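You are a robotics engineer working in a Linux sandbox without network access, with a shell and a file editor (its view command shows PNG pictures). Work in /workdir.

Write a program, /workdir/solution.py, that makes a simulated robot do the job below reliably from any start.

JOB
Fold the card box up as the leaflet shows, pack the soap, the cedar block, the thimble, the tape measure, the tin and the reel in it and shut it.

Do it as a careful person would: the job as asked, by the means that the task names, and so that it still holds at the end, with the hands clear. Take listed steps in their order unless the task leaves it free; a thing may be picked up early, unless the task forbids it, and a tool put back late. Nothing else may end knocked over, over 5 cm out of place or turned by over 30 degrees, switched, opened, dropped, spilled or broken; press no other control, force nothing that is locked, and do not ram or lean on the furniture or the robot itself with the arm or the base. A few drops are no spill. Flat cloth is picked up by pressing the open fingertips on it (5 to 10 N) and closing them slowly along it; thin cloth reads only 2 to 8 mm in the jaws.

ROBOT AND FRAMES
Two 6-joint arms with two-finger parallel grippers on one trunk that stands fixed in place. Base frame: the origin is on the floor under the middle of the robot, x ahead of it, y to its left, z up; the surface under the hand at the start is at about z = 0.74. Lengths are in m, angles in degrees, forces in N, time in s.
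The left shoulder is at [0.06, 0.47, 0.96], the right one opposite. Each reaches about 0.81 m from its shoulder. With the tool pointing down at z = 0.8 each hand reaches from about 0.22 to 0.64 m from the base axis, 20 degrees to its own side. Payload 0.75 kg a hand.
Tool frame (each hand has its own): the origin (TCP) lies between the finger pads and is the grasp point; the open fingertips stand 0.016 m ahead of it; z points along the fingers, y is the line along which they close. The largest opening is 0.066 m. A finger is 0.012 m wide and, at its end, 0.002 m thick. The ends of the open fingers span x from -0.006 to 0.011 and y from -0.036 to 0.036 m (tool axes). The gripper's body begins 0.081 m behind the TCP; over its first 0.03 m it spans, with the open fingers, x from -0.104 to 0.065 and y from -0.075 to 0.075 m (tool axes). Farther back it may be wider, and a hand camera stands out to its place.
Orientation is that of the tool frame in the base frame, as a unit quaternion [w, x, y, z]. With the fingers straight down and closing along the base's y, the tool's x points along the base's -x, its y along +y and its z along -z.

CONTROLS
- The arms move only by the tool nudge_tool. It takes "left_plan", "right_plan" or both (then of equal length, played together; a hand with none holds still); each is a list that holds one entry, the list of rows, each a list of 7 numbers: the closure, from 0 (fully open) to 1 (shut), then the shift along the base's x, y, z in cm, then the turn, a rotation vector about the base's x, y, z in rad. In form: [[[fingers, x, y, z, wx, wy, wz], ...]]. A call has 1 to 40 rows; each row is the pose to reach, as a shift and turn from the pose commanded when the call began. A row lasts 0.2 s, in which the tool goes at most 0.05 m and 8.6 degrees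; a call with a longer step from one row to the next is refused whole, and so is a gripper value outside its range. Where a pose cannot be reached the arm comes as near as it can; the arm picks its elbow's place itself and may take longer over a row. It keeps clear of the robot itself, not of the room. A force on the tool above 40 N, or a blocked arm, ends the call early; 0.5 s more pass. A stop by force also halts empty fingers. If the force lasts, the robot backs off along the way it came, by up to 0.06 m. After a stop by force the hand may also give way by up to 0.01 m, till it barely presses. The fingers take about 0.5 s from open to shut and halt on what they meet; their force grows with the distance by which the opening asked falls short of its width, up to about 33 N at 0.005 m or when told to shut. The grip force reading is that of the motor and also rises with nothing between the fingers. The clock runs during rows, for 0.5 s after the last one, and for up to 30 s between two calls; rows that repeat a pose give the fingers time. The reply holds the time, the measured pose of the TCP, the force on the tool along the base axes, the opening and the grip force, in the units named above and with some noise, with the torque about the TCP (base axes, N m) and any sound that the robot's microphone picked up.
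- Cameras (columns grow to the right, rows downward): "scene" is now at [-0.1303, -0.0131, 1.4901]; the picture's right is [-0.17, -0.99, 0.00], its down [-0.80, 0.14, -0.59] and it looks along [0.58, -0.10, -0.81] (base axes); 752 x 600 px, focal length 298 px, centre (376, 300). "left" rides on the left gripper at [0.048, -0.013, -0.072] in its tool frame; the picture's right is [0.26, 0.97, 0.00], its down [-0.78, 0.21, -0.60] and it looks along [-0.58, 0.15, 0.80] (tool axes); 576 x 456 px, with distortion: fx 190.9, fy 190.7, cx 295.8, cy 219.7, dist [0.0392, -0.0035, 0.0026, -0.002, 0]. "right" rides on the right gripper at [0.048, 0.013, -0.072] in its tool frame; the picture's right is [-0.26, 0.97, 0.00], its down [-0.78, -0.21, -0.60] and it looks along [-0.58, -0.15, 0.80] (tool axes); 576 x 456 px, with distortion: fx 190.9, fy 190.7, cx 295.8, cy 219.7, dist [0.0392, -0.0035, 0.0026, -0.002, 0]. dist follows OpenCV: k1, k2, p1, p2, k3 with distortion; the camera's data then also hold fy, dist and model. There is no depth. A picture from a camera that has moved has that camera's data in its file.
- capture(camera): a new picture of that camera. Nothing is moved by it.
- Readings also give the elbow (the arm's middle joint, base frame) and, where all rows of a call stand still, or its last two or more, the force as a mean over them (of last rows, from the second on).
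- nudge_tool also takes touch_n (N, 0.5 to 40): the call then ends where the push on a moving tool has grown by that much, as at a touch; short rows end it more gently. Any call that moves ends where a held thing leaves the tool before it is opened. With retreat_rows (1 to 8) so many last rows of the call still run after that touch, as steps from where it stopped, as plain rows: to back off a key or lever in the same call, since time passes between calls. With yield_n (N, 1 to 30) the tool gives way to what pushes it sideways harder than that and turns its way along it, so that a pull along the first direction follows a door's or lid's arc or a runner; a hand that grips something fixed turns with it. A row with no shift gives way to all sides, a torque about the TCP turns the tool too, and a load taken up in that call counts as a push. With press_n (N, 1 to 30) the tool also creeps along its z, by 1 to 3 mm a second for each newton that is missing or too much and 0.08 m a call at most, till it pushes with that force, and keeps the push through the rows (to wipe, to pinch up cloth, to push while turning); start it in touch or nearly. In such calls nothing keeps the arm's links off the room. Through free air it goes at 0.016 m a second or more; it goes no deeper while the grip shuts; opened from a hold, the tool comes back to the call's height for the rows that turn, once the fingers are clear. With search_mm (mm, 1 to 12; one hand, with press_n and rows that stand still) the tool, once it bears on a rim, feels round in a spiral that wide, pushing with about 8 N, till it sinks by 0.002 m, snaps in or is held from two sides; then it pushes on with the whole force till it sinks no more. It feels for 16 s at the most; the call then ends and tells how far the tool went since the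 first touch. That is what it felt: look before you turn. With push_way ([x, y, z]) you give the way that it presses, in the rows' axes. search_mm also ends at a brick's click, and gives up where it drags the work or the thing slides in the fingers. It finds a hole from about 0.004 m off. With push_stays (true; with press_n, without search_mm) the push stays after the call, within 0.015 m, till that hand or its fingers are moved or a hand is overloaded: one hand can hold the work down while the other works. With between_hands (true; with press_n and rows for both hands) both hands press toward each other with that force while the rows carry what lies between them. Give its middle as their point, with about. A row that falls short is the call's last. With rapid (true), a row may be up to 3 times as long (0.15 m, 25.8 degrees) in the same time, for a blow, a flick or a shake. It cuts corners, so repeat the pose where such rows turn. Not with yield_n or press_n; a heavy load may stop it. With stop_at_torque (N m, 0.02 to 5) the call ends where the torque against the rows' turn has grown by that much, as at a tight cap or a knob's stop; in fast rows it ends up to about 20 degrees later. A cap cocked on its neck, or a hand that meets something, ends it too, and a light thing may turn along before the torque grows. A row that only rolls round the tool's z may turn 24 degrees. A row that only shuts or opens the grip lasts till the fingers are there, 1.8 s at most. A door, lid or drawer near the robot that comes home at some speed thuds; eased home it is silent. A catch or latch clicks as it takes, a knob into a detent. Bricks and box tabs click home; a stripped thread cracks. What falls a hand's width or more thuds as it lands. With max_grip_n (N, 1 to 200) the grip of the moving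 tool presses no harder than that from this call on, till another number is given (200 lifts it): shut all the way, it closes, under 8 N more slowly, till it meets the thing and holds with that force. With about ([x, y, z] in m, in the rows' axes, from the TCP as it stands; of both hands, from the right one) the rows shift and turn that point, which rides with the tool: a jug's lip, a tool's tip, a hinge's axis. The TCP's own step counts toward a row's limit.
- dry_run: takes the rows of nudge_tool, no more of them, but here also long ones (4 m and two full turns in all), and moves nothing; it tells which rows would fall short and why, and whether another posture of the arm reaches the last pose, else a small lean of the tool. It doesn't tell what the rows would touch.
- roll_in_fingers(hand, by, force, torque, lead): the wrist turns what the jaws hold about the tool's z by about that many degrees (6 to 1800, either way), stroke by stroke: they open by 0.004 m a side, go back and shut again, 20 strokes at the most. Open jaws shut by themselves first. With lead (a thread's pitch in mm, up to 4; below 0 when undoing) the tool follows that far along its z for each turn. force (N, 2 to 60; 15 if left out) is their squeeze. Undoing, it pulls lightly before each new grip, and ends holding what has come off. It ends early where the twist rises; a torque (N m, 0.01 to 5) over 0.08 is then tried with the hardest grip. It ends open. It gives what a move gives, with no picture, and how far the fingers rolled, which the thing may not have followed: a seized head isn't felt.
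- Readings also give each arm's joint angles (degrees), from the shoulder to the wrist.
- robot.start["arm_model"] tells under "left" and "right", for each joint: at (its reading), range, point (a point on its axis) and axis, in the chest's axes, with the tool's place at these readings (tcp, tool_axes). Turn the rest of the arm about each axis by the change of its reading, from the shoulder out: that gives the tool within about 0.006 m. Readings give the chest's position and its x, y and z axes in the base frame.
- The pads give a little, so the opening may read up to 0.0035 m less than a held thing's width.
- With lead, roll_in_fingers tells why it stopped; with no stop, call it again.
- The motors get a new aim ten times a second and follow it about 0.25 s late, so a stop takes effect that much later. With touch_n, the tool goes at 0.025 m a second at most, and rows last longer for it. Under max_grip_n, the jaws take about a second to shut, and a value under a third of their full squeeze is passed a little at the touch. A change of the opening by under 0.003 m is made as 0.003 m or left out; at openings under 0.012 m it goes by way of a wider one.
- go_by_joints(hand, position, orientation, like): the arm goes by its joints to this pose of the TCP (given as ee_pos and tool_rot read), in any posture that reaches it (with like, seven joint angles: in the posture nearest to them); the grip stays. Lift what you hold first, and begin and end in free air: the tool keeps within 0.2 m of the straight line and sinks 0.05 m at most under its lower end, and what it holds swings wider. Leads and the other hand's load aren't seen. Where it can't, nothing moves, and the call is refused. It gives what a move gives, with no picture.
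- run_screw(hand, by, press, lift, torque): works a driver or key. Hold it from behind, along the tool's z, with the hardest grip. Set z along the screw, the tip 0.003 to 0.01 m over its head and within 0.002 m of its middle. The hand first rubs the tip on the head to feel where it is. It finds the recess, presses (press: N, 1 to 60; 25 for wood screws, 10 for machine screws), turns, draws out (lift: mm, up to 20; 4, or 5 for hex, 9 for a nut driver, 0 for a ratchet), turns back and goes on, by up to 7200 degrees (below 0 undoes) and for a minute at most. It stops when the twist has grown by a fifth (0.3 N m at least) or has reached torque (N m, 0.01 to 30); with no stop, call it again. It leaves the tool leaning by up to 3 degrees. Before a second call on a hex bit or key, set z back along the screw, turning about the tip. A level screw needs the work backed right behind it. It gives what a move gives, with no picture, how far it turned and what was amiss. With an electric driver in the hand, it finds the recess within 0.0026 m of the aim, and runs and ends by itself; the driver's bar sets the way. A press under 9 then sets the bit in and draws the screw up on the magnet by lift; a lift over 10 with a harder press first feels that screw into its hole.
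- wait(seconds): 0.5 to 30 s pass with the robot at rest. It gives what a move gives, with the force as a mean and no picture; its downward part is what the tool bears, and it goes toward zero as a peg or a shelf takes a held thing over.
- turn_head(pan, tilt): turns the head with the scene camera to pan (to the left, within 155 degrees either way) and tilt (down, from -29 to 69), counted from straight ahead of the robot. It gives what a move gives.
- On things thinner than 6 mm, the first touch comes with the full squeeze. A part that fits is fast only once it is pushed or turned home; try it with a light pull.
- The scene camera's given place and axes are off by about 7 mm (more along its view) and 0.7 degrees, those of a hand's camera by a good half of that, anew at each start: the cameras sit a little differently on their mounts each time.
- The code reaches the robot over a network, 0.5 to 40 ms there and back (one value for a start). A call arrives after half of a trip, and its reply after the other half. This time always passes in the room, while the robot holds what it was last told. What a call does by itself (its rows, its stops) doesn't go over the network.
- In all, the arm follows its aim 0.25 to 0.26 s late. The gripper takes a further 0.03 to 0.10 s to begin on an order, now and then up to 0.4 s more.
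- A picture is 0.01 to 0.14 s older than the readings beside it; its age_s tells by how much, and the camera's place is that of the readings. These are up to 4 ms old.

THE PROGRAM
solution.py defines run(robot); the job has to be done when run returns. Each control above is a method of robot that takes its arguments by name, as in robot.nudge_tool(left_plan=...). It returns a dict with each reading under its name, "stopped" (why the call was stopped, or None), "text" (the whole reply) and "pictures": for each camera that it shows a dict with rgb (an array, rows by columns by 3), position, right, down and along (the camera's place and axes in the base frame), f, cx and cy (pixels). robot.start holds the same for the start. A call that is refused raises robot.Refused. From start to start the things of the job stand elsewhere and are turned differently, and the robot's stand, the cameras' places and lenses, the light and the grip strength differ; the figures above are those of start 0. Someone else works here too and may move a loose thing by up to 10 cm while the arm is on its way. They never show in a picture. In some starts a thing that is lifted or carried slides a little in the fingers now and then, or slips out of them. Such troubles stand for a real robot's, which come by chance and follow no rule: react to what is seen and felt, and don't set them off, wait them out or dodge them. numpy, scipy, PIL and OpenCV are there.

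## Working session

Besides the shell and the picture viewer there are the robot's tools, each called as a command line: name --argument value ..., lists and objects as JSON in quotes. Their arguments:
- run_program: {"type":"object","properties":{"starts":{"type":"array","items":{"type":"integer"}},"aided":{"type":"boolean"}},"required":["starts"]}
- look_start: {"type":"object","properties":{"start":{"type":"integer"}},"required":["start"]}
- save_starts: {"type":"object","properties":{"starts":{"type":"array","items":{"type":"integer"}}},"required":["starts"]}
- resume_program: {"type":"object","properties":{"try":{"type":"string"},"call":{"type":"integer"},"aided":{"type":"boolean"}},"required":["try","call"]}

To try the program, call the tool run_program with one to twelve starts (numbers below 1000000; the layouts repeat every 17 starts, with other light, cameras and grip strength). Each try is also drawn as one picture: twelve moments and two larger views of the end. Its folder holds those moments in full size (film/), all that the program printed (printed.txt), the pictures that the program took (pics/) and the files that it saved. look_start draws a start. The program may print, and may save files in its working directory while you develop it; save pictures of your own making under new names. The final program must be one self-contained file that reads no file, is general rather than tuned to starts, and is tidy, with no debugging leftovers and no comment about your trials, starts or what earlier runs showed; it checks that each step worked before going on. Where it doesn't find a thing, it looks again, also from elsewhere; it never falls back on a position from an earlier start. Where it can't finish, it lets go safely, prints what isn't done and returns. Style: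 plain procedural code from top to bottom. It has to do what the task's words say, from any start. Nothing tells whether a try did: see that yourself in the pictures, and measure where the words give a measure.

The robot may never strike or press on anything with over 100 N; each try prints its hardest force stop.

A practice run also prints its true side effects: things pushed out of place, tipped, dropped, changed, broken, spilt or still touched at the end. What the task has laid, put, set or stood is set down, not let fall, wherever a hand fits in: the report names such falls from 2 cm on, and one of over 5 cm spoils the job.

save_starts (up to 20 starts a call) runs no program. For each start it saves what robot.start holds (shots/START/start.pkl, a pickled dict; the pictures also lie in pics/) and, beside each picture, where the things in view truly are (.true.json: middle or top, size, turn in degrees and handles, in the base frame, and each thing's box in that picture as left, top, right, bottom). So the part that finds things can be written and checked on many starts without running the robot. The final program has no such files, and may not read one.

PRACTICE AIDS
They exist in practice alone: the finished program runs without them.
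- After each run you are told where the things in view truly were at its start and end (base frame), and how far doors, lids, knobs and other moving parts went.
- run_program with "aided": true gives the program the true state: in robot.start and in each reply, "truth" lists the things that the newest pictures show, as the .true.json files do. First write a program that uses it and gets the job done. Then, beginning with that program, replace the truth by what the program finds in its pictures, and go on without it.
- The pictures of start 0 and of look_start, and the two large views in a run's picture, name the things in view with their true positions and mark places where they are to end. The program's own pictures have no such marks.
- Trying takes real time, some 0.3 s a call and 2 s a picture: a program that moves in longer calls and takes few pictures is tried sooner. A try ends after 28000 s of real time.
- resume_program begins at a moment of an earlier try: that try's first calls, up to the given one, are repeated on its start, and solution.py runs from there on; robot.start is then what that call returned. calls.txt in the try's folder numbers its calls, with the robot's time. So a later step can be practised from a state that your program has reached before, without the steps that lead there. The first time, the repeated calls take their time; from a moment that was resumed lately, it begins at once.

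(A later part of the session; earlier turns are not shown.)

```bash
cd /workdir; ls dev; wc -l dev/*.py; cat dev/ctl.py
```

```text
cal1.py
cal2.py
ctl.py
e1.py
e2.py
e3.py
e4.py
e5.py
e6.py
e7.py
e8.py
e9.py
fing.py
fing2.py
fold.py
kin.py
kinlib.py
l.sh
l2.sh
leaf.png
lib0.py
lid.py
log.txt
lookt.py
m1.py
m2.py
mean.npy
mk.sh
mock.py
model.py
pn.py
pv.py
rect.py
rs.py
sag.py
sheet.py
sheet0.png
sheet1.png
st.py
top.py
v.png
   68 dev/cal1.py
   21 dev/cal2.py
  153 dev/ctl.py
   16 dev/e1.py
   18 dev/e2.py
   20 dev/e3.py
   25 dev/e4.py
   23 dev/e5.py
   15 dev/e6.py
   25 dev/e7.py
   32 dev/e8.py
   46 dev/e9.py
   21 dev/fing.py
   44 dev/fing2.py
  152 dev/fold.py
   13 dev/kin.py
   18 dev/kinlib.py
   66 dev/lib0.py
   69 dev/lid.py
   28 dev/lookt.py
    7 dev/m1.py
   27 dev/m2.py
   45 dev/mock.py
   14 dev/model.py
   19 dev/pn.py
   13 dev/pv.py
   36 dev/rect.py
    3 dev/rs.py
   23 dev/sag.py
   17 dev/sheet.py
    1 dev/st.py
   13 dev/top.py
 1091 total
import numpy as np, pickle, cv2
from scipy.spatial.transform import Rotation as Rot
np.set_printoptions(precision=4,suppress=True,linewidth=170)
S={}
LOG=[]
SIDE={'left':1,'right':-1}
LIMITS=np.radians([[-175,175],[-104,70],[2,178],[-175,175],[-105,126],[-175,175]])
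FRICTION=np.radians([.30,.62,.47,.19,.14,.26])
STIFF=np.array([80,290,245,28,70,15.])
TIP=np.array([0.003,0,0.016])
TABLE=0.74
def unit(v): v=np.asarray(v,float); return v/np.linalg.norm(v)
def rot(v): return cv2.Rodrigues(np.asarray(v,float))[0]
def rvec(R): return Rot.from_matrix(R).as_rotvec()
def Rz(a): c,s=np.cos(a),np.sin(a); return np.array([[c,-s,0],[s,c,0],[0,0,1]])
def Ry(a): c,s=np.cos(a),np.sin(a); return np.array([[c,0,s],[0,1,0],[-s,0,c]])
def Rx(a): c,s=np.cos(a),np.sin(a); return np.array([[1,0,0],[0,c,-s],[0,s,c]])
def quat(R):
    x,y,z,w=Rot.from_matrix(R).as_quat(); return [w,x,y,z]
def mat(q): return Rot.from_quat([q[1],q[2],q[3],q[0]]).as_matrix()
def frame(z,x):
    z=unit(z); x=np.asarray(x,float); x=unit(x-z*(x@z)); return np.c_[x,np.cross(z,x),z]
def chain(h,q):
    s=SIDE[h]; R0=Rz(-s*q[0]); R1=R0@Ry(q[1]); R2=R1@Ry(q[2]); R3=R2@Rz(-s*q[3]); R=R3@Ry(q[4])@Rz(-s*q[5])
    sh=np.array([0.06,0.47*s,0.96]); el=sh+R1@[0.05955,0,0.3]; wr=el+0.3*R2[:,2]
    return wr+0.1998*R[:,2],R,np.array([sh,sh,el,wr,wr,wr]),np.array([[0,0,-s],R0[:,1],R0[:,1],-s*R2[:,2],R3[:,1],-s*R[:,2]])
def fk(h,q): return chain(h,q)[:2]
def wrap(a): return (a+np.pi)%(2*np.pi)-np.pi
def ik(h,p,R,near=np.zeros(6)):
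    s=SIDE[h]; w=np.array(p)-0.1998*R[:,2]-[0.06,0.47*s,0.96]; a=np.hypot(0.05955,0.3); d=np.linalg.norm(w)
    if d>a+0.3: return None
    q0=-s*np.arctan2(w[1],w[0]); lean=np.arctan2(0.05955,0.3)
    q1=np.arctan2(np.hypot(w[0],w[1]),w[2])-np.arccos((a*a+d*d-0.09)/(2*a*d))-lean
    q2=np.arccos((d*d-a*a-0.09)/(0.6*a))+lean
    M=(Rz(-s*q0)@Ry(q1+q2)).T@R
    q=np.array([q0,q1,q2,-s*np.arctan2(M[1,2],M[0,2]),np.arccos(np.clip(M[2,2],-1,1)),-s*np.arctan2(M[2,1],-M[2,0])])
    if abs(wrap(q[3]-near[3]))>np.pi/2: q[3:]=wrap(q[3]+np.pi),-q[4],wrap(q[5]+np.pi)
    return q
def sag(h,q):
    p,R,pts,ax=chain(h,q); t=ax@np.cross(R[:,2],[0,0,-1.]); ua,fa=np.sin(q[1]+.196),np.sin(q[1]+q[2])
    return np.radians([0,.88*ua+.62*fa+.17*t[1],.6*fa+.1*t[2],.48*t[3],.28*t[4],0])
def log(*a):
    S['f'].write(' '.join(str(x) for x in a)+'\n'); S['f'].flush()
def call(name,**k):
    r=getattr(S['robot'],name)(**k); S['n']+=1
    if 'clock' in r and 'left_ee_pos' in r: S['r']=r
    for t in r.get('truth',[]): S['T'][t['name']]=t
    if r.get('stopped'): log('STOP',S['n'],r['stopped'])
    for l in r['text'].split('\n'):
        if l.split(':')[0].split('_')[0] not in('clock','left','right','chest position','chest axes','head pan, tilt','taken','truth','stops so far','stops') and 'allow a turn' not in l and 'stops so far' not in l: log('   !',S['n'],l[:250])
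    return r
def read(h,r=None): r=r or S['r']; return np.array(r[h+'_ee_pos']),mat(r[h+'_tool_rot'])
def joints(h,r=None):
    a=np.radians(np.delete((r or S['r'])[h+'_joint angles'],2)); q=ik(h,*read(h,r),a)
    return a if q is None or np.abs(q-a).max()>.01 else q
def force(h): return np.array(S['r'][h+'_force'])
def here(h):
    p,R=fk(h,joints(h)+S['dq'][h]); return p+R@TIP,R
def wanted(h,p,R,near):
    q=ik(h,p-R@TIP,R,near)
    if q is None: raise ValueError(f'out of reach {h} {p} {R[:,2]}')
    return q-S['dq'][h]
def command(h,q,f):
    p,R,pts,ax=chain(h,q)
    c=q-sag(h,q)+FRICTION*S['way'][h]+S['bias'][h]+np.cross(ax,p+R@TIP-pts)@f/STIFF
    if np.any(c<LIMITS[:,0]+.02) or np.any(c>LIMITS[:,1]-.02): raise ValueError(f'joint limit {h} {np.degrees(c)}')
    return c
def begin(robot):
    S.update(robot=robot,r=robot.start,f=open('log.txt','w'),n=0,T={t['name']:t for t in robot.start.get('truth',[])})
    for k in('cmd','aim','way','bias','dq','q'): S[k]={h:np.zeros(6) for h in SIDE}
def jump(h,p,R,g=None,near=np.zeros(6)):
    q=wanted(h,p,R,near); S['way'][h]=np.zeros(6); S['bias'][h]=np.zeros(6); c=command(h,q,np.zeros(3)); pc,Rc=fk(h,c)
    call('go_by_joints',hand=h,position=list(map(float,pc)),orientation=quat(Rc),like=list(map(float,np.degrees(np.insert(c,2,0)))))
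    S['cmd'][h]=c; S['q'][h]=q; S['aim'][h]=(np.array(p,float),R,round(1-S['r'][h+'_grip_width']/.066,2) if g is None else g,np.zeros(3))
def send(rows,**k):
    """rows: hand -> list of (joint command, grip)"""
    N=len(next(iter(rows.values())))
    for a in range(0,N,40):
        kw={}
        for h in rows:
            p0,R0=fk(h,S['cmd'][h]); plan=[]
            for c,g in rows[h][a:a+40]:
                p,R=fk(h,c); plan.append([float(g),*map(float,100*(p-p0)),*map(float,rvec(R@R0.T))])
            kw[h+'_plan']=[plan]; S['cmd'][h]=c
        r=call('nudge_tool',**kw,**k)
        if r['stopped']:
            for h in rows:
                if h in r['stopped'] or 'hand' not in r['stopped']:
                    S['cmd'][h]=joints(h); S['q'][h]=joints(h); S['way'][h]=np.zeros(6); S['aim'][h]=here(h)+(S['aim'][h][2],np.zeros(3))
            break
    return r
def move(paths,step=0.02,turn=6,hold=0,**k):
    """paths: hand -> list of (tip, R, grip, force); None keeps a value"""
    rows={h:[] for h in paths}
    for i in range(max(len(v) for v in paths.values())):
        cur=dict(S['aim']); nxt={}
        for h in paths:
            w=tuple(paths[h][min(i,len(paths[h])-1)])+(None,)*3
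            nxt[h]=tuple(cur[h][j] if w[j] is None else np.array(w[j],float) for j in range(4))
        n=max(1,*[int(np.ceil(max(np.linalg.norm(nxt[h][0]-cur[h][0])/step,np.degrees(np.linalg.norm(rvec(nxt[h][1]@cur[h][1].T)))/turn,np.linalg.norm(nxt[h][3]-cur[h][3])/4)-1e-6)) for h in paths])
        for h in paths:
            w=rvec(nxt[h][1]@cur[h][1].T)
            for t in np.arange(1,n+1)/n:
                q=wanted(h,cur[h][0]+t*(nxt[h][0]-cur[h][0]),rot(t*w)@cur[h][1],S['q'][h])
                S['way'][h]=np.clip(S['way'][h]+(q-S['q'][h])/0.002,-1,1); S['q'][h]=q
                rows[h].append((command(h,q,cur[h][3]+t*(nxt[h][3]-cur[h][3])),cur[h][2]+t*(nxt[h][2]-cur[h][2])))
            S['aim'][h]=nxt[h]
    for h in paths: rows[h]+=[rows[h][-1]]*hold
    return send(rows,**k)
def go(h,p=None,R=None,g=None,f=None,**k): return move({h:[(p,R,g,f)]},**k)
def rel(h,d,**k): return go(h,S['aim'][h][0]+d,**k)
def settle(*hs,tol=0.0015,tries=4):
    for _ in range(tries):
        rows={}
        for h in hs:
            if np.linalg.norm(here(h)[0]-S['aim'][h][0])<tol: continue
            e=S['q'][h]-joints(h); act=np.abs(e)>np.radians([.08,.08,.1,.3,.25,.6])
            flip=act&(e*S['way'][h]<0.5*np.abs(e))
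            S['way'][h]=np.where(flip,np.sign(e),S['way'][h]); S['bias'][h]=np.clip(S['bias'][h]+np.where(act&~flip,e,0),-FRICTION,FRICTION)
            rows[h]=[(command(h,S['q'][h],S['aim'][h][3]),S['aim'][h][2])]
        if not rows: break
        send(rows)
    for h in hs: S['bias'][h]=S['bias'][h]*0.5
def snap(cam,tag=''):
    r=call('capture',camera=cam); p=r['pictures'][cam]
    LOG.append(dict(cam=cam,tag=tag,n=S['n'],pic=p,r={k:v for k,v in S['r'].items() if k not in('pictures','text','truth')},truth=r.get('truth')))
    return p
def status(h,tag=''):
    p,R=here(h); c,C=S['aim'][h][:2]; B=S.get('box',(np.zeros(3),np.eye(3)))
    log(S['n'],tag,h[0],'tip',np.round(1000*B[1].T@(p-B[0]),1),'err',np.round(1000*B[1].T@(p-c),1),'F',np.round(B[1].T@force(h),1),'w',S['r'][h+'_grip_width'])
def angles(tag='',cams=('scene',)):
    A={}
    for c in cams:
        snap(c,tag); A.update({t['name']:t for t in LOG[-1]['truth']})
    b=A.get('card box',{})
    log(S['n'],tag,'|','; '.join('%s %.0f'%(''.join(w[0] if w in('left','right') else w for w in n[9:].split()),t['now']) for n,t in sorted(A.items()) if 'now' in t and 'card' in n and abs(t['now'])>.5),'|',b.get('centre'),b.get('yaw'),b.get('tilt'))
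def truebox():
    b=S['T']['card box']; S['box']=(np.array([*b['centre'][:2],TABLE]),Rz(np.radians(b['yaw'])))
def W(*p): return S['box'][0]+S['box'][1]@np.array(p,float)
def V(*v): return S['box'][1]@np.array(v,float)
def end():
    pickle.dump(LOG,open('log.pkl','wb'))
DQ7={'left':np.radians([0.49,0.27,-0.09,-0.63,-0.77,0.17]),'right':np.radians([-0.91,-0.32,0.41,2.54,-0.38,1.16])}
MARKS={}
def mark(name):
    MARKS[name]=pickle.dumps({k:v for k,v in S.items() if k not in('robot','f','r')}); pickle.dump(MARKS,open('marks.pkl','wb')); log('MARK',name,S['n'])
def restore():
    import base64
    S.update(pickle.loads(base64.b64decode(STATE)))
def sync(h,g,f=np.zeros(3)):
    p,R=here(h); q=joints(h); S['way'][h]=np.zeros(6); c=command(h,q,f); pc,Rc=fk(h,c)
    call('go_by_joints',hand=h,position=list(map(float,pc)),orientation=quat(Rc),like=list(map(float,np.degrees(np.insert(c,2,0)))))
    S['cmd'][h]=c; S['q'][h]=q; S['aim'][h]=(p,R,g,f)
```

```bash
cd /workdir/dev; cat model.py lookt.py fold.py
```

```text
CARD=0.003
# name: parent, point on the crease, direction in which the flat panel leaves it
CREASES={'front':('floor',(0,-.0815),(0,-1)),'top':('front',(0,-.1295),(0,-1)),'inner':('top',(0,-.1365),(0,-1)),
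 'back':('floor',(0,.0815),(0,1)),'lid':('back',(0,.1297),(0,1)),'flap':('lid',(0,.2828),(0,1))}
for n,s in(('near',1),('far',-1)):
    CREASES[n+' side']=('floor',(s*.0965,0),(s,0)); CREASES[n+' wing']=('lid',(s*.0917,.205),(s,0))
    CREASES[n+' front ear']=(n+' side',(s*.12125,-.0785),(0,-1)); CREASES[n+' back ear']=(n+' side',(s*.12125,.0785),(0,1))
def panel(name,A):
    """rotation and shift that take flat coordinates of a panel into the box frame"""
    if name=='floor': return np.eye(3),np.zeros(3)
    parent,p,u=CREASES[name]; R,t=panel(parent,A); p=np.array([*p,CARD/2]); Q=rot(np.radians(A[name])*np.array([u[1],-u[0],0.]))
    return R@Q,t+R@(p-Q@p)
def on(name,p,**k):
    R,t=panel(name,{**S['A'],**k}); return R@np.array(p,float)+t
from scipy.optimize import least_squares
TN={'front':'front wall','top':'wall top','inner':'inner wall','back':'back wall','lid':'lid','flap':'lid flap'}
def tname(n):
    if n in TN: return TN[n]
    near='right' if S['F']=='left' else 'left'; far='left' if near=='right' else 'right'
    return n.replace('near',near).replace('far',far).replace('wing','lid wing')
def setbox(x,y,yaw):
    v=np.array([-np.sin(yaw),np.cos(yaw),0]); u=np.array([np.cos(yaw),np.sin(yaw),0])*(1 if S['F']=='left' else -1)
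    S['box']=(np.array([x,y,TABLE]),np.c_[u,v,[0,0,1]]); S['pose']=np.array([x,y,yaw])
def look(tag='',cams=('scene','left','right')):
    T={}
    for c in cams:
        snap(c,tag); T.update({t['name']:t for t in LOG[-1]['truth']})
    b=S['T']['card box']
    if 'F' not in S:
        S['F'],S['B']=('left','right') if abs(b['yaw'])>90 else('right','left'); S['A']={n:0. for n in CREASES}
    seen=[n for n in CREASES if 'card box '+tname(n) in T]
    for n in T:
        if 'card box ' in n and n[9:] not in [tname(m) for m in CREASES]+['inside']: log('UNKNOWN',n)
    for n in seen: S['A'][n]=T['card box '+tname(n)]['now']
    if 'back' not in seen and 'lid' in seen:
        z=T['card box lid']['pivot'][2]-b['centre'][2]
        if z>.01 and abs(b['tilt'])<1:
            c=np.array(T['card box lid']['centre'])-T['card box lid']['pivot']; S['A']['back']=np.degrees(np.arctan2(c[2],c@V(0,1,0)))-S['A']['lid']; seen.append('back')
    def res(x):
        setbox(*x); return np.concatenate([(W(0,0,0)[:2]-b['centre'][:2])*2,[.03*(x[2]-np.radians(b['yaw']))]]+[(W(*on(n,[*CREASES[n][1],.0015]))-T['card box '+tname(n)]['pivot'])[:2] for n in seen if n!='back'])
    r=least_squares(res,[*b['centre'][:2],np.radians(b['yaw'])],loss='cauchy',f_scale=.001); setbox(*r.x)
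    log(S['n'],tag,'|','; '.join('%s %.0f%s'%(n.replace(' front ear','FE').replace(' back ear','BE').replace('near','n').replace('far','f').replace(' side','S').replace(' wing','W'),a,'' if n in seen else '?') for n,a in S['A'].items() if abs(a)>1.5),'| %.4f %.4f %.1f'%(*r.x[:2],np.degrees(r.x[2])),b['centre'][2],b['tilt'])
UP=np.array([0,0,1.]); X=np.array([1.,0,0]); Y=np.array([0,1.,0]); NONE=np.zeros(3)
BODY=np.array([[x,y,z] for x in(-.104,.065) for y in(-.075,.075) for z in(-.097,-.127)])
def cs(a): a=np.radians(a); return np.cos(a),np.sin(a)
def closure(w): return float(np.clip(1-w/.066,0,1))
def grip(p,z,across,w,cam,f=NONE,finger=1):
    """box-frame pose: the fingertip at p, the other one w further along across"""
    z=unit(z); j=unit(across-z*(across@z)); x=np.cross(j,z); x=x*np.sign(x@cam)
    return W(*(p+finger*j*w/2)),frame(V(*z),V(*x)),closure(w),V(*f)
def reaches(h,poses):
    for twist in(0,np.pi):
        q=np.array([0,0,0,twist,0,0]); Q=[]
        for p,R,*_ in poses:
            q=ik(h,p-R@TIP,R,q); b=p+BODY@R.T
            if q is None or np.any(q<LIMITS[:,0]+.09) or np.any(q>LIMITS[:,1]-.08) or abs(q[4])<.25 or(Q and np.abs(q-Q[-1]).max()>2): break
            if np.any((b[:,0]<.195)&(b[:,2]<.85)) or b[:,2].min()<TABLE+.004: break
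            Q.append(q)
        else:
            S['near']=Q[0]; return True
    return False
def choose(h,options,poses):
    for o in options:
        P=poses(o)
        if reaches(h,[(P[0][0]+.05*UP,P[0][1])]+P): log('   chose',o); return P
    raise ValueError('no way to reach')
def arrive(h,pose,rise=.05,gap=.006):
    p,R,g=pose[:3]
    if here(h)[0][2]<p[2]+rise: leave(h,p[2]+rise-here(h)[0][2])
    jump(h,p+rise*UP,R,near=S.pop('near',np.zeros(6))); move({h:[(p+rise*UP,R,g),(p+gap*UP,)]}); settle(h)
def leave(h,rise=.08):
    move({h:[(S['aim'][h][0]+.008*UP,None,None,NONE),(S['aim'][h][0]+rise*UP,)]})
def park(h):
    leave(h,max(.01,TABLE+.13-here(h)[0][2])); jump(h,np.array([.36,.27*SIDE[h],.97]),frame([0,-.35*SIDE[h],-1],[-.2,SIDE[h],0]))
def hold(h,x,y,press=18,tilts=(40,30,50,20),w=.04):
    a=Y*(1 if h==S['F'] else -1)
    pose,=choose(h,tilts,lambda t:[grip(np.array([x,y,CARD+.005*cs(t)[1]]),a*cs(t)[1]-UP*cs(t)[0],X,w,-a,-press*UP,0)])
    arrive(h,pose,.09); move({h:[pose]},step=.003); S['press']=press
def wallpose(angle,w,f,lift=0):
    """pose of the hand that holds a side wall; lift tips the blank so that its end far from that hand rises"""
    h,name,y,tilt=S['clamp']; s=np.sign(CREASES[name][1][0]); a=Y*(1 if h==S['F'] else -1)
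    R,p=panel(name,{**S['A'],name:angle}); c=np.array([s*.0965,-.18 if h==S['F'] else .3,0])
    Q=rot(np.cross(a,UP)*lift/.5)@rot(np.cross(-s*X,UP)*lift*3)
    return grip(Q@(R@[s*.118,y,CARD/2]+p-c)+c,Q@(a*cs(tilt)[1]-R@X*s*cs(tilt)[0]),Q@R[:,2],w,-a,f,0)
def clamp(h,name,y,tilts=(35,30,40,25,45,20)):
    def poses(tilt):
        S['clamp']=h,name,y,tilt; return [wallpose(S['A'][name],.03,NONE),wallpose(S['A'][name],0,NONE),wallpose(92,0,NONE)]
    P=choose(h,tilts,poses); arrive(h,P[0],.07,0); move({h:P[1:2]},hold=4,max_grip_n=25); status(h,'clamp'); S['rest']=S['A'][name]
def upright(press=10):
    move({S['clamp'][0]:[wallpose(92,0,-press*UP)]},step=.004,turn=3); S['press']=press
def unclamp(h):
    go(h,f=NONE); go(h,g=.55,hold=2); leave(h,.07)
def both(h,path,**k):
    other='left' if h=='right' else 'right'
    return move({h:path,other:[(None,None,None,-S['press']*UP-.7*p[3]*[1,1,0]) for p in path]},**k)
def pinch(h,name,edge,out,cam,squeeze,press,top=26):
    def pose(roll,w,d,z,f,g):
        c,s=cs(roll); p,R,_,f=grip(edge-out*d+UP*(z+.005*cs(tilt)[1]),(out*s-UP*c)*cs(tilt)[0]-cam*cs(tilt)[1],out*c+UP*s,w,cam,f); return p,R,g,f
    for tilt in(0,3,6,9,12):
        p=pose(-5,.066,.062,.006,-3*UP,0)
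        if reaches(h,[p,pose(top,.06,.06,.003,NONE,0)]): break
    else: raise ValueError('no reach for pinch')
    arrive(h,p,gap=.008); move({h:[p,pose(-5,.066,.065,.006,-2*UP,0)]},step=.002)
    d=(W(*edge)-here(h)[0])@V(*out)+.033
    move({h:[pose(-2,.066,d,.003,-press*UP,0)]},step=.002,turn=2)
    go(h,g=1,max_grip_n=squeeze,hold=4); w=S['r'][h+'_grip_width']; move({h:[pose(-4,w,d,.003,-(press+10)*UP,1)]},hold=2); status(h,'sunk'); w=S['r'][h+'_grip_width']; move({h:[pose(0,w,d,.003,-press*UP,1)]},turn=2); ws=[w]
    for a in(0,1,2,3):
        move({h:[pose(r,w,d,.003,-press*UP,1) for r in np.linspace(a,a+1,4)[1:]*top/4]}); ws.append(S['r'][h+'_grip_width']); snap(h)
        ws.append(S['T']['card box '+tname(name)]['now'])
    log('pinch',tilt,squeeze,press,round(d,4),ws); status(h); call('wait',seconds=4)
    go(h,g=closure(S['r'][h+'_grip_width']+.006),hold=1); leave(h,.05); look('pinched',(h,))
def sweep(h,crease,out,length,start,peak,lean,cam,moment=.2,dwell=14):
    def poses(tilt):
        ct,st=cs(tilt)
        def pose(t,r,f):
            c,s=cs(np.interp(t,[0,40,90],[-18,-18,0])); p=crease+r*(out*cs(t)[0]+UP*cs(t)[1])+UP*(.005*st-.001)
            return grip(p,(out*s-UP*c)*ct+lean*st,-out*c-UP*s,.03,cam,f)
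        def push(t):
            return np.interp(t,[0,15,45],[.2,.6,1])*(UP*cs(t)[0]-out*cs(t)[1])*moment/length-np.interp(t,[0,25,60],[7,5,0])*out
        arc=[pose(t,length-np.interp(t,[0,15,50],[.004,.004,.007]),push(t)) for t in np.linspace(0,peak,1+int(peak/4))]
        return [pose(0,length+.006,-1*UP),pose(0,length-.004,-3*out),pose(0,length-.004,-7*out)]+arc+[pose(peak-20,length-.007,push(peak)/3),pose(peak*.5,length-.004,NONE)]
    P=choose(h,range(0,50,5),poses)
    arrive(h,P[0]); both(h,P[:3],step=.003); both(h,P[3:-2]); status(h,'swept')
    if dwell: call('wait',seconds=dwell)
    look('peak',(h,)); both(h,P[-2:]); leave(h,.06)
def ear(h,name,peak=140):
    side,(x,y),(_,v)=CREASES[name]; s=np.sign(x)
    def poses(tilt):
        def pose(t,f):
            R,p=panel(name,{**S['A'],name:t,side:np.interp(t,[70,peak],[S['A'][side],92])})
            return grip(R@[s*.113,y+v*.04,-.002]+p,-Y*v*cs(tilt)[1]-UP*cs(tilt)[0]-.14*s*X,-s*X,.04,Y*v,R[:,2]*f)
        t0=S['A'][name]
        return [pose(t0-25,0)]+[pose(t,1.5) for t in np.linspace(t0,peak,20)]+[pose(t,0) for t in np.linspace(peak-15,peak-70,4)]
    P=choose(h,(30,35,40,25,45,50,55,20,15),poses)
    arrive(h,P[0],.06); move({h:P[:-4]}); status(h,'ear'); call('wait',seconds=12); look('peak',(h,)); move({h:P[-4:]}); leave(h,.06)
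def slide(x,y,yaw):
    F,B=S['F'],S['B']; hold(F,0,-.11,7,(25,15,35,45)); hold(B,0,.17,7,(25,15,35,45)); p0=S['pose'].copy(); d=np.array([x,y,yaw])-p0; d[2]=(d[2]+np.pi)%(2*np.pi)-np.pi
    path={h:[(np.array([*(p0+t*d)[:2],0])+Rz(t*d[2])@(S['aim'][h][0]-[*p0[:2],0]),) for t in np.linspace(.1,1,10)] for h in SIDE}
    for h in SIDE: path[h]=[(p[0],None,None,-7*UP+2*unit(path[h][-1][0]-path[h][0][0])) for p in path[h]]
    move(path,step=.008); leave(F); leave(B)
def drag(h,d):
    p=S['aim'][h][0]; u=unit(d)
    move({h:[(p,None,None,-8*UP),(p+d,None,None,-8*UP+3.5*u),(p+d,None,None,-S['press']*UP)]},step=.008)
def sides():
    F,B=S['F'],S['B']
    slide(.445,.055,np.pi); look('slid'); hold(B,0,.05,18)
    for name,s in(('near side',1),('far side',-1)):
        if s<0: drag(B,np.array([.38-S['pose'][0],.005,0])); look('dragged')
        for squeeze in(10,8,12):
            pinch(F,name,np.array([s*.145,-.062,0]),s*X,-Y,squeeze,1.3*squeeze+4)
            if S['A'][name]>3: break
        else: raise ValueError('no crack')
        sweep(F,np.array([s*.0965,-.04,.0015]),s*X,.0485,S['A'][name],134,Y,-Y); look(name)
    leave(B)
def ears():
    F,B=S['F'],S['B']
    if S['A']['near back ear']<50:
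        park(B); hold(F,0,-.06,14); drag(F,np.array([.428-S['pose'][0],-.02,0])); look()
        for n in('near','far'): ear(B,n+' back ear'); look(n)
    park(F); hold(B,0,.06,18); look()
    for n in('near','far'): ear(F,n+' front ear'); look(n)
def front():
    F,B=S['F'],S['B']; leave(B,.1); look(); clamp(B,'near side',.015); look('clamped')
    def pose(y,z,e,w,fy=0,fz=0,finger=1):
        c,s=cs(e); return grip(np.array([0,y,z]),Y*c-UP*s,Y*s+UP*c,w,X,Y*fy+UP*fz,finger)
    arrive(F,pose(-.23,.003,45,.06),gap=.002)
    move({B:[wallpose(S['rest'],0,UP,.025)]},step=.004); snap('scene'); snap(F); log([S['T']['card box '+n]['handles'] for n in('inner wall',)],S['T']['card box']['tilt'])
    move({F:[pose(-.165,.003,45,.06)]},step=.008); status(F); snap(F)
    move({B:[wallpose(S['rest'],0,-4*UP)]},step=.004); upright(); look('lowered',(F,))
    both(F,[pose(-.16,.002,45,.03,2,-1),pose(-.138,.003,45,.02,3,-1)],step=.004); status(F); look('under',(F,))
    both(F,[pose(-.14,.007,45,0,1,0)],hold=4,max_grip_n=20); status(F); look('gripped',(F,))
    def up(t):
        e=np.interp(t,[0,40,92],[45,55,92]); c,s=cs(t)
        return pose(-.0815-.048*c-.01*cs(e)[0],.0015+.048*s+.01*cs(e)[1],e,0,5*s,5*c)
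    for a in(0,30,60):
        both(F,[up(t) for t in np.linspace(a+4,a+32,8)]); status(F); look('up',(F,))
    call('wait',seconds=10); both(F,[up(t) for t in(80,70)]); go(F,g=.5,f=NONE,hold=3); leave(F,.07); look('front up')
def roll(x=-.04):
    F,B=S['F'],S['B']
    def pose(front,top,inner,r,e,w,push,fy,back=0):
        R,p=panel('inner',{'front':front,'top':top,'inner':inner}); p=R@[x,-.1365-r,-back]+p; c,s=cs(e); f=R[:,2]*push; f[1]=max(f[1],fy)
        if w<.02: w=w+(p[1]+.083)/s
        return grip(p,Y*c-UP*s,-Y*s-UP*c,w,X,f)
    f0,t0=S['A']['front'],S['A']['top']+S['A']['inner']
    P=[pose(f0,t0,0,.02,38,.045,0,0,.016)]+[pose(f,t0,0,.02,38,.045,3,0) for f in np.linspace(f0,90,5)]
    Q=[pose(90,t,10,.02,np.interp(t,[20,85],[38,60]),.056,8,7) for t in np.linspace(t0,88,10)]
    O=[pose(90,88,12,r,65,.066,6,9) for r in(.028,.038)]
    D=[pose(90,88,i,.038,np.interp(i,[10,70],[65,90]),np.interp(i,[20,50,90],[.012,.002,0]),np.interp(i,[30,80],[7,2]),np.interp(i,[15,50],[7,4])) for i in np.linspace(15,90,16)]
    arrive(F,(P[0][0]-V(0,.04,0),)+P[0][1:],.06)
    for seg in [P,Q[:5],Q[5:],O]+[D[i:i+4] for i in range(0,16,4)]:
        both(F,seg,step=.006,max_grip_n=200); status(F); look('roll',(F,B))
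    go(F,g=1,f=NONE,hold=5); status(F); look('squeezed'); mark('squeezed')
    go(F,f=-25*UP,hold=3,max_grip_n=14); status(F); look('down',(F,B))
    go(F,g=.6,f=NONE,hold=2); leave(F); look('done'); unclamp(B); look()
```

```bash
cd /workdir/dev; cat lid.py m1.py; cat l.sh l2.sh rs.py mk.sh pv.py mock.py
```

```text
def carry(x,y,yaw):
    h=S['clamp'][0]; a=S['A'][S['clamp'][1]]; p0=S['pose'].copy(); d=np.array([x,y,yaw])-p0; d[2]=wrap(d[2]); P=[]
    for t in np.linspace(0,1,8):
        setbox(*(p0+t*d)); P.append(wallpose(a,0,.5*UP))
    move({h:P},step=.012); settle(h)
def lidpose(back,lid,r,e,w,f=NONE,finger=1):
    R,p=panel('lid',{'back':back,'lid':lid}); c,s=cs(e)
    return grip(R@[0,r,0]+p+.002*UP,-Y*c-UP*s,UP*c-Y*s,w,X,f,finger)
def lid_up():
    F,B=S['F'],S['B']; clamp(F,'near side',-.03); carry(.41,.085,np.pi); look('carried')
    arrive(B,lidpose(0,0,.36,45,.06),gap=.002)
    move({F:[wallpose(S['rest'],0,UP,.04)]},step=.004); look('tipped',('scene',B)); log(S['T']['card box lid flap']['handles'])
    move({B:[lidpose(0,0,.303,45,.06)]},step=.008); move({F:[wallpose(S['rest'],0,-12*UP)]},step=.004); S['press']=12
    move({B:[lidpose(t,0,np.interp(t,[0,30],[.303,.28]),45,.06) for t in np.linspace(3,48,16)]}); status(B); look('half',(B,))
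    move({B:[lidpose(t,0,.28,45,.06) for t in np.linspace(51,90,14)]+[lidpose(90,t,.28,45,.06) for t in(8,16,24,32)]}); status(B); look('upright',(B,F)); call('wait',seconds=10)
    move({B:[lidpose(90,14,.28,45,.06)]+[lidpose(t,12,.28,45,.06) for t in np.linspace(85,40,8)]+[lidpose(38,10,.36,45,.06)]}); look('lid up')
def wingpose(name,t,lean,r,y,w,cam,off=0,more=0):
    s=np.sign(CREASES[name][1][0]); R,p=panel(name,{**S['A'],name:t,'back':S['A']['back']+more}); z=-R[:,1]*cs(lean)[0]-s*R[:,0]*cs(lean)[1]
    return grip(R@[s*(.0917+r),y,CARD/2]+p-off*z,z,R[:,2],w,cam*s*R[:,0],NONE,0)
def wing(name,peak=150):
    B=S['B']
    def poses(o):
        cam,lean,more=o; t0=S['A'][name]; pose=lambda t,w=0,off=0,more=more:wingpose(name,t,np.interp(t,[0,110],[lean,32]),.029,.248,w,cam,off,more*min(1,(t-t0)/40))
        return [pose(t0,.04,.05),pose(t0,.04),pose(t0)]+[pose(t) for t in np.linspace(t0,peak,21)]+[pose(t) for t in np.linspace(peak,.62*peak,6)]+[pose(.62*peak,.04,d,0) for d in(0,.06)]
    P=choose(B,[(c,l,m) for m in(15,25,0) for l in(10,20,0) for c in(-1,1)],poses); arrive(B,P[0],.03,0); move({B:P[1:2]}); settle(B); move({B:P[2:3]},hold=3,max_grip_n=200); status(B); look('gripped',(B,))
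    for a in(3,10,17):
        move({B:P[a:a+7]}); status(B); look('wing',(B,'scene'))
    call('wait',seconds=12); move({B:P[24:30]}); move({B:P[30:31]},hold=2); move({B:P[31:]}); leave(B,.04); look(name)
def flap(peak=108,final=166):
    B=S['B']
    def poses(o):
        cam,lean,less=o; t0=S['A']['flap']
        def pose(t,w=0,off=0,less=less):
            k=less*np.clip((t-t0-20)/80,0,1); R,p=panel('flap',{**S['A'],'flap':t,'back':S['A']['back']-.6*k,'lid':S['A']['lid']-.4*k}); z=-R[:,1]*cs(lean)[0]-X*cs(lean)[1]
            return grip(R@[.02,.2828+.014,CARD/2]+p-off*z,z,R[:,2],w,cam*(R[:,1]*cs(lean)[1]-X*cs(lean)[0]),NONE,0)
        return [pose(t0,.04,.04),pose(t0,.04),pose(t0)]+[pose(t) for t in np.linspace(t0,peak,15)]+[pose(t) for t in np.linspace(peak,.6*peak,6)]+[pose(.6*peak,.05,d,0) for d in(0,.05)]
    P=choose(B,[(c,l,m) for m in(35,45) for l in(20,10,30,0) for c in(-1,1)],poses); arrive(B,P[0],.03,0); move({B:P[1:2]}); settle(B); move({B:P[2:3]},hold=3,max_grip_n=200); status(B); look('gripped',(B,))
    for a in(3,8,13):
        move({B:P[a:a+5]}); status(B); look('flap',(B,'scene'))
    call('wait',seconds=12); move({B:P[18:24]}); move({B:P[24:25]},hold=2); move({B:P[25:]}); leave(B,.04); look('flap bent'); mark('flap1')
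def flap2(final=166):
    B=S['B']; b0,l0,t0=S['A']['back'],S['A']['lid'],S['A']['flap']
    def poses(lean):
        def pose(back,t,gap=0,off=0,tilt=30):
            R,p=panel('lid',{'back':back,'lid':l0}); u,n=R[:,1],R[:,2]; c,s=cs(min(tilt,(180-t)/2)); a=.03*np.array(cs(t))+.0015*np.array([cs(t)[1],-cs(t)[0]])
            z=(n*s-u*c)*cs(lean)[0]-X*cs(lean)[1]; g=(a[1]+.0015)/c
            return grip(R@[.02,.2828,CARD/2]+p+min(a[0]-g*s,-.008)*u-.0015*n-off*z-n*off*.3,z,u*s+n*c,g+gap,X)
        P=[pose(b0,t0,.03,d,20) for d in(.07,.02,0)]+[pose(b,t0,.03,0,np.interp(b,[b0,70],[20,45])) for b in np.linspace(b0,70,7)]
        return P+[pose(70,t,0,0,np.interp(t,[70,120],[45,30])) for t in np.linspace(t0,final,15)]+[pose(70,t) for t in np.linspace(final,100,5)]+[pose(b,100,.03) for b in(70,60,50,40)]+[pose(35,100,.03,.06)]
    P=choose(B,(0,10,20,-10),poses); arrive(B,P[0],.1,0); move({B:P[1:10]}); status(B); look('raised',(B,'scene'))
    for a in(10,13,16,19,22):
        move({B:P[a:a+3]}); status(B); look('flap',(B,'scene'))
    call('wait',seconds=12); move({B:P[25:]}); leave(B,.1); look('flap folded')
def shut():
    F,B=S['F'],S['B']; unclamp(F); look()
    P=choose(F,(45,55,38),lambda e:[grip(np.array([0,y,.035]),Y*cs(e)[0]-UP*cs(e)[1],Y*cs(e)[1]+UP*cs(e)[0],0,X) for y in(-.105,-.086)]); arrive(F,P[0],.07,0); move({F:P[1:]}); settle(F)
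    def pose(back,lid,gap=0,f=0):
        R,p=panel('lid',{'back':back,'lid':lid}); c,s=cs(np.interp(back+lid,[55,110,180],S['o'][0]))
        return grip(R@[0,.1297+.125,-gap-.002]+p,-Y*c-UP*s,X,.04,(UP*c-Y*s)*S['o'][1],R[:,2]*f-Y*.4*f,0)
    b0,l0=S['A']['back'],S['A']['lid']
    def poses(o):
        S['o']=o; return [(pose(b0,l0,.015)[0]+V(0,.1,.03),)+pose(b0,l0)[1:],pose(b0,l0,.015)]+[pose(b,l0+8,0,1) for b in np.linspace(b0,90,7)]+[pose(90,l,0,2) for l in np.linspace(l0+12,90,21)]
    P=choose(B,[(e,c) for e in((25,40,70),(20,30,60),(35,50,70),(15,20,25)) for c in(1,-1)],poses)
    arrive(B,P[0],.1,0); move({B:P[:9]}); look('back up',(B,F))
    for a in range(9,30,3):
        move({B:P[a:a+3]},step=.008); status(B); look('shut',(B,F))
    for f in(8,15):
        move({B:[pose(90,90,0,f)]},hold=2); status(B); look('press',(B,F))
    mark('pressed'); call('wait',seconds=10); leave(B,.08); look('shut'); go(F,S['aim'][F][0]-V(0,.03,0)); leave(F); call('wait',seconds=10); look('end')
def run(robot):
    begin(robot); restore()
    try:
        flap2(); mark('flap'); shut()
    except Exception as e:
        import traceback; log('ERR',traceback.format_exc()[-400:])
    end()
#!/bin/bash
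cat $(ls -d /workdir/runs/* | tail -1)/log.txt | cut -c1-200
#!/bin/bash
/workdir/dev/l.sh | sed 's/; [nf][FB]E [0-9?]*//g; s/front [0-9?]*; top [0-9?]*; inner [0-9?]*; //; s/; [nf]S [0-9?]*//g'
import sys,glob,pickle,base64
run=glob.glob(f'/workdir/runs/{sys.argv[1]}*')[0]; b=pickle.load(open(run+'/marks.pkl','rb'))[sys.argv[2]]
open('/workdir/dev/st.py','w').write('STATE=%r\n'%base64.b64encode(b)); print(run.split('/')[-1],pickle.loads(b)['n'])
#!/bin/bash
# mk.sh libs... : concatenates into solution.py
cd /workdir/dev; cat "$@" > ../solution.py
import sys,glob,pickle,numpy as np
from PIL import Image, ImageDraw
# pv.py run cols scale n1 n2 ... (call numbers) [c=l,t,r,b]
run=sys.argv[1]; run=sorted(glob.glob('/workdir/runs/*'))[-1] if run=='-' else glob.glob(f'/workdir/runs/{run}*')[0]
L=pickle.load(open(run+'/log.pkl','rb')); cols=int(sys.argv[2]); sc=float(sys.argv[3])
crop=[tuple(map(int,a[2:].split(','))) for a in sys.argv[4:] if a[:2]=='c=']
ns=[int(a) for a in sys.argv[4:] if a[:2]!='c=']; E=[min(L,key=lambda e:abs(e['n']-n)) for n in ns]
w,h=int(576*sc),int(456*sc); W=Image.new('RGB',(w*cols,h*((len(E)+cols-1)//cols)))
for j,e in enumerate(E):
    im=Image.fromarray(e['pic']['rgb'])
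    if e['cam']=='scene': im=im.crop(crop[0] if crop else (210,190,450,380))
    im=im.resize((w,h),Image.LANCZOS).point(lambda v:255*(v/255)**0.75); ImageDraw.Draw(im).text((3,3),f"{e['n']} {e['cam']} {e['tag']}",fill=(255,255,0)); W.paste(im,(w*(j%cols),h*(j//cols)))
W.save('/workdir/dev/v.png')
# offline reach check: exec after the libs
class Mock:
    def __init__(s):
        s.q={h:np.radians([45,8,85,0,88,45])*[SIDE[h]*SIDE[h],1,1,1,1,1] for h in SIDE}; s.g={h:0. for h in SIDE}; s.start=s.reply()
    def reply(s):
        r=dict(clock=0,text='',stopped=None)
        for h in SIDE:
            q=s.q[h]+sag(h,s.q[h]); p,R=fk(h,q); r.update({h+'_ee_pos':p,h+'_tool_rot':quat(R),h+'_joint angles':np.degrees(np.insert(q,2,0)),h+'_force':[0,0,0],h+'_grip_width':.066*(1-s.g[h])})
        return r
    def go_by_joints(s,hand,position,orientation,like): s.q[hand]=np.radians(np.delete(like,2)); return s.reply()
    def nudge_tool(s,**k):
        for h in SIDE:
            if h+'_plan' in k:
                p,R=fk(h,s.q[h]); last=np.zeros(7)
                for w in np.array(k[h+'_plan'][0]):
                    if np.linalg.norm(w[1:4]-last[1:4])>5 or np.linalg.norm(rvec(rot(w[4:])@rot(last[4:]).T))>.15: print('ROW TOO LONG',h,w-last)
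                    last=w; s.q[h]=ik(h,p+w[1:4]/100,rot(w[4:])@R,s.q[h]); s.g[h]=w[0]; s.worst(h)
        return s.reply()
    def worst(s,h):
        q=s.q[h]; p,R=fk(h,q); b=p+R@TIP+BODY@R.T
        m=[n for n,c in(('sing',abs(q[4])<.2),('table',b[:,2].min()<TABLE+.003),('plat',np.any((b[:,0]<.19)&(b[:,2]<.845)))) if c]
        if m and m!=S.get('m'): print('WARN',S['n'],h,m,np.round(np.degrees(q)))
        S['m']=m
    def wait(s,seconds): return s.reply()
    def capture(s,camera): return dict(text='',pictures={camera:None})
def why(h,poses):
    q=np.zeros(6); out=[]
    for p,R,*_ in poses:
        q=ik(h,p-R@TIP,R,q); b=p+BODY@R.T
        if q is None: return 'far'
        out.append([*np.degrees(q),1000*(b[:,2].min()-TABLE),1000*np.where(b[:,2]<.85,b[:,0]-.195,.999).min()])
    return np.round(np.min(out,0)),np.round(np.max(out,0))
def choose(h,options,poses):
    for o in options:
        P=poses(o)
        if reaches(h,[(P[0][0]+.05*UP,P[0][1])]+P): print('   chose',o); return P
    for o in options: print(o,why(h,poses(o)))
    raise ValueError('no way to reach')
def look(*a,**k): pass
def log(*a): pass
def settle(*a,**k): pass
def setup(x,y,yaw=180,**A):
    begin(Mock()); S['dq']=DQ7; S['F'],S['B']='left','right'; S['A']={n:0. for n in CREASES}; S['A'].update({k.replace('_',' '):v for k,v in A.items()}); setbox(x,y,np.radians(yaw))
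    S['T']={'card box '+tname(n):{'now':0} for n in CREASES}; S['press']=15
    for h in SIDE: jump(h,np.array([.36,.27*SIDE[h],.97]),frame([0,-.35*SIDE[h],-1],[-.2,SIDE[h],0]))
```

```bash
cd /workdir/dev; python3 rs.py 051 flap1; ./mk.sh st.py ctl.py model.py lookt.py fold.py lid.py m1.py; ls ../runs | tail -3
```

```text
051_start7 426
049_start7
050_start7
051_start7
```

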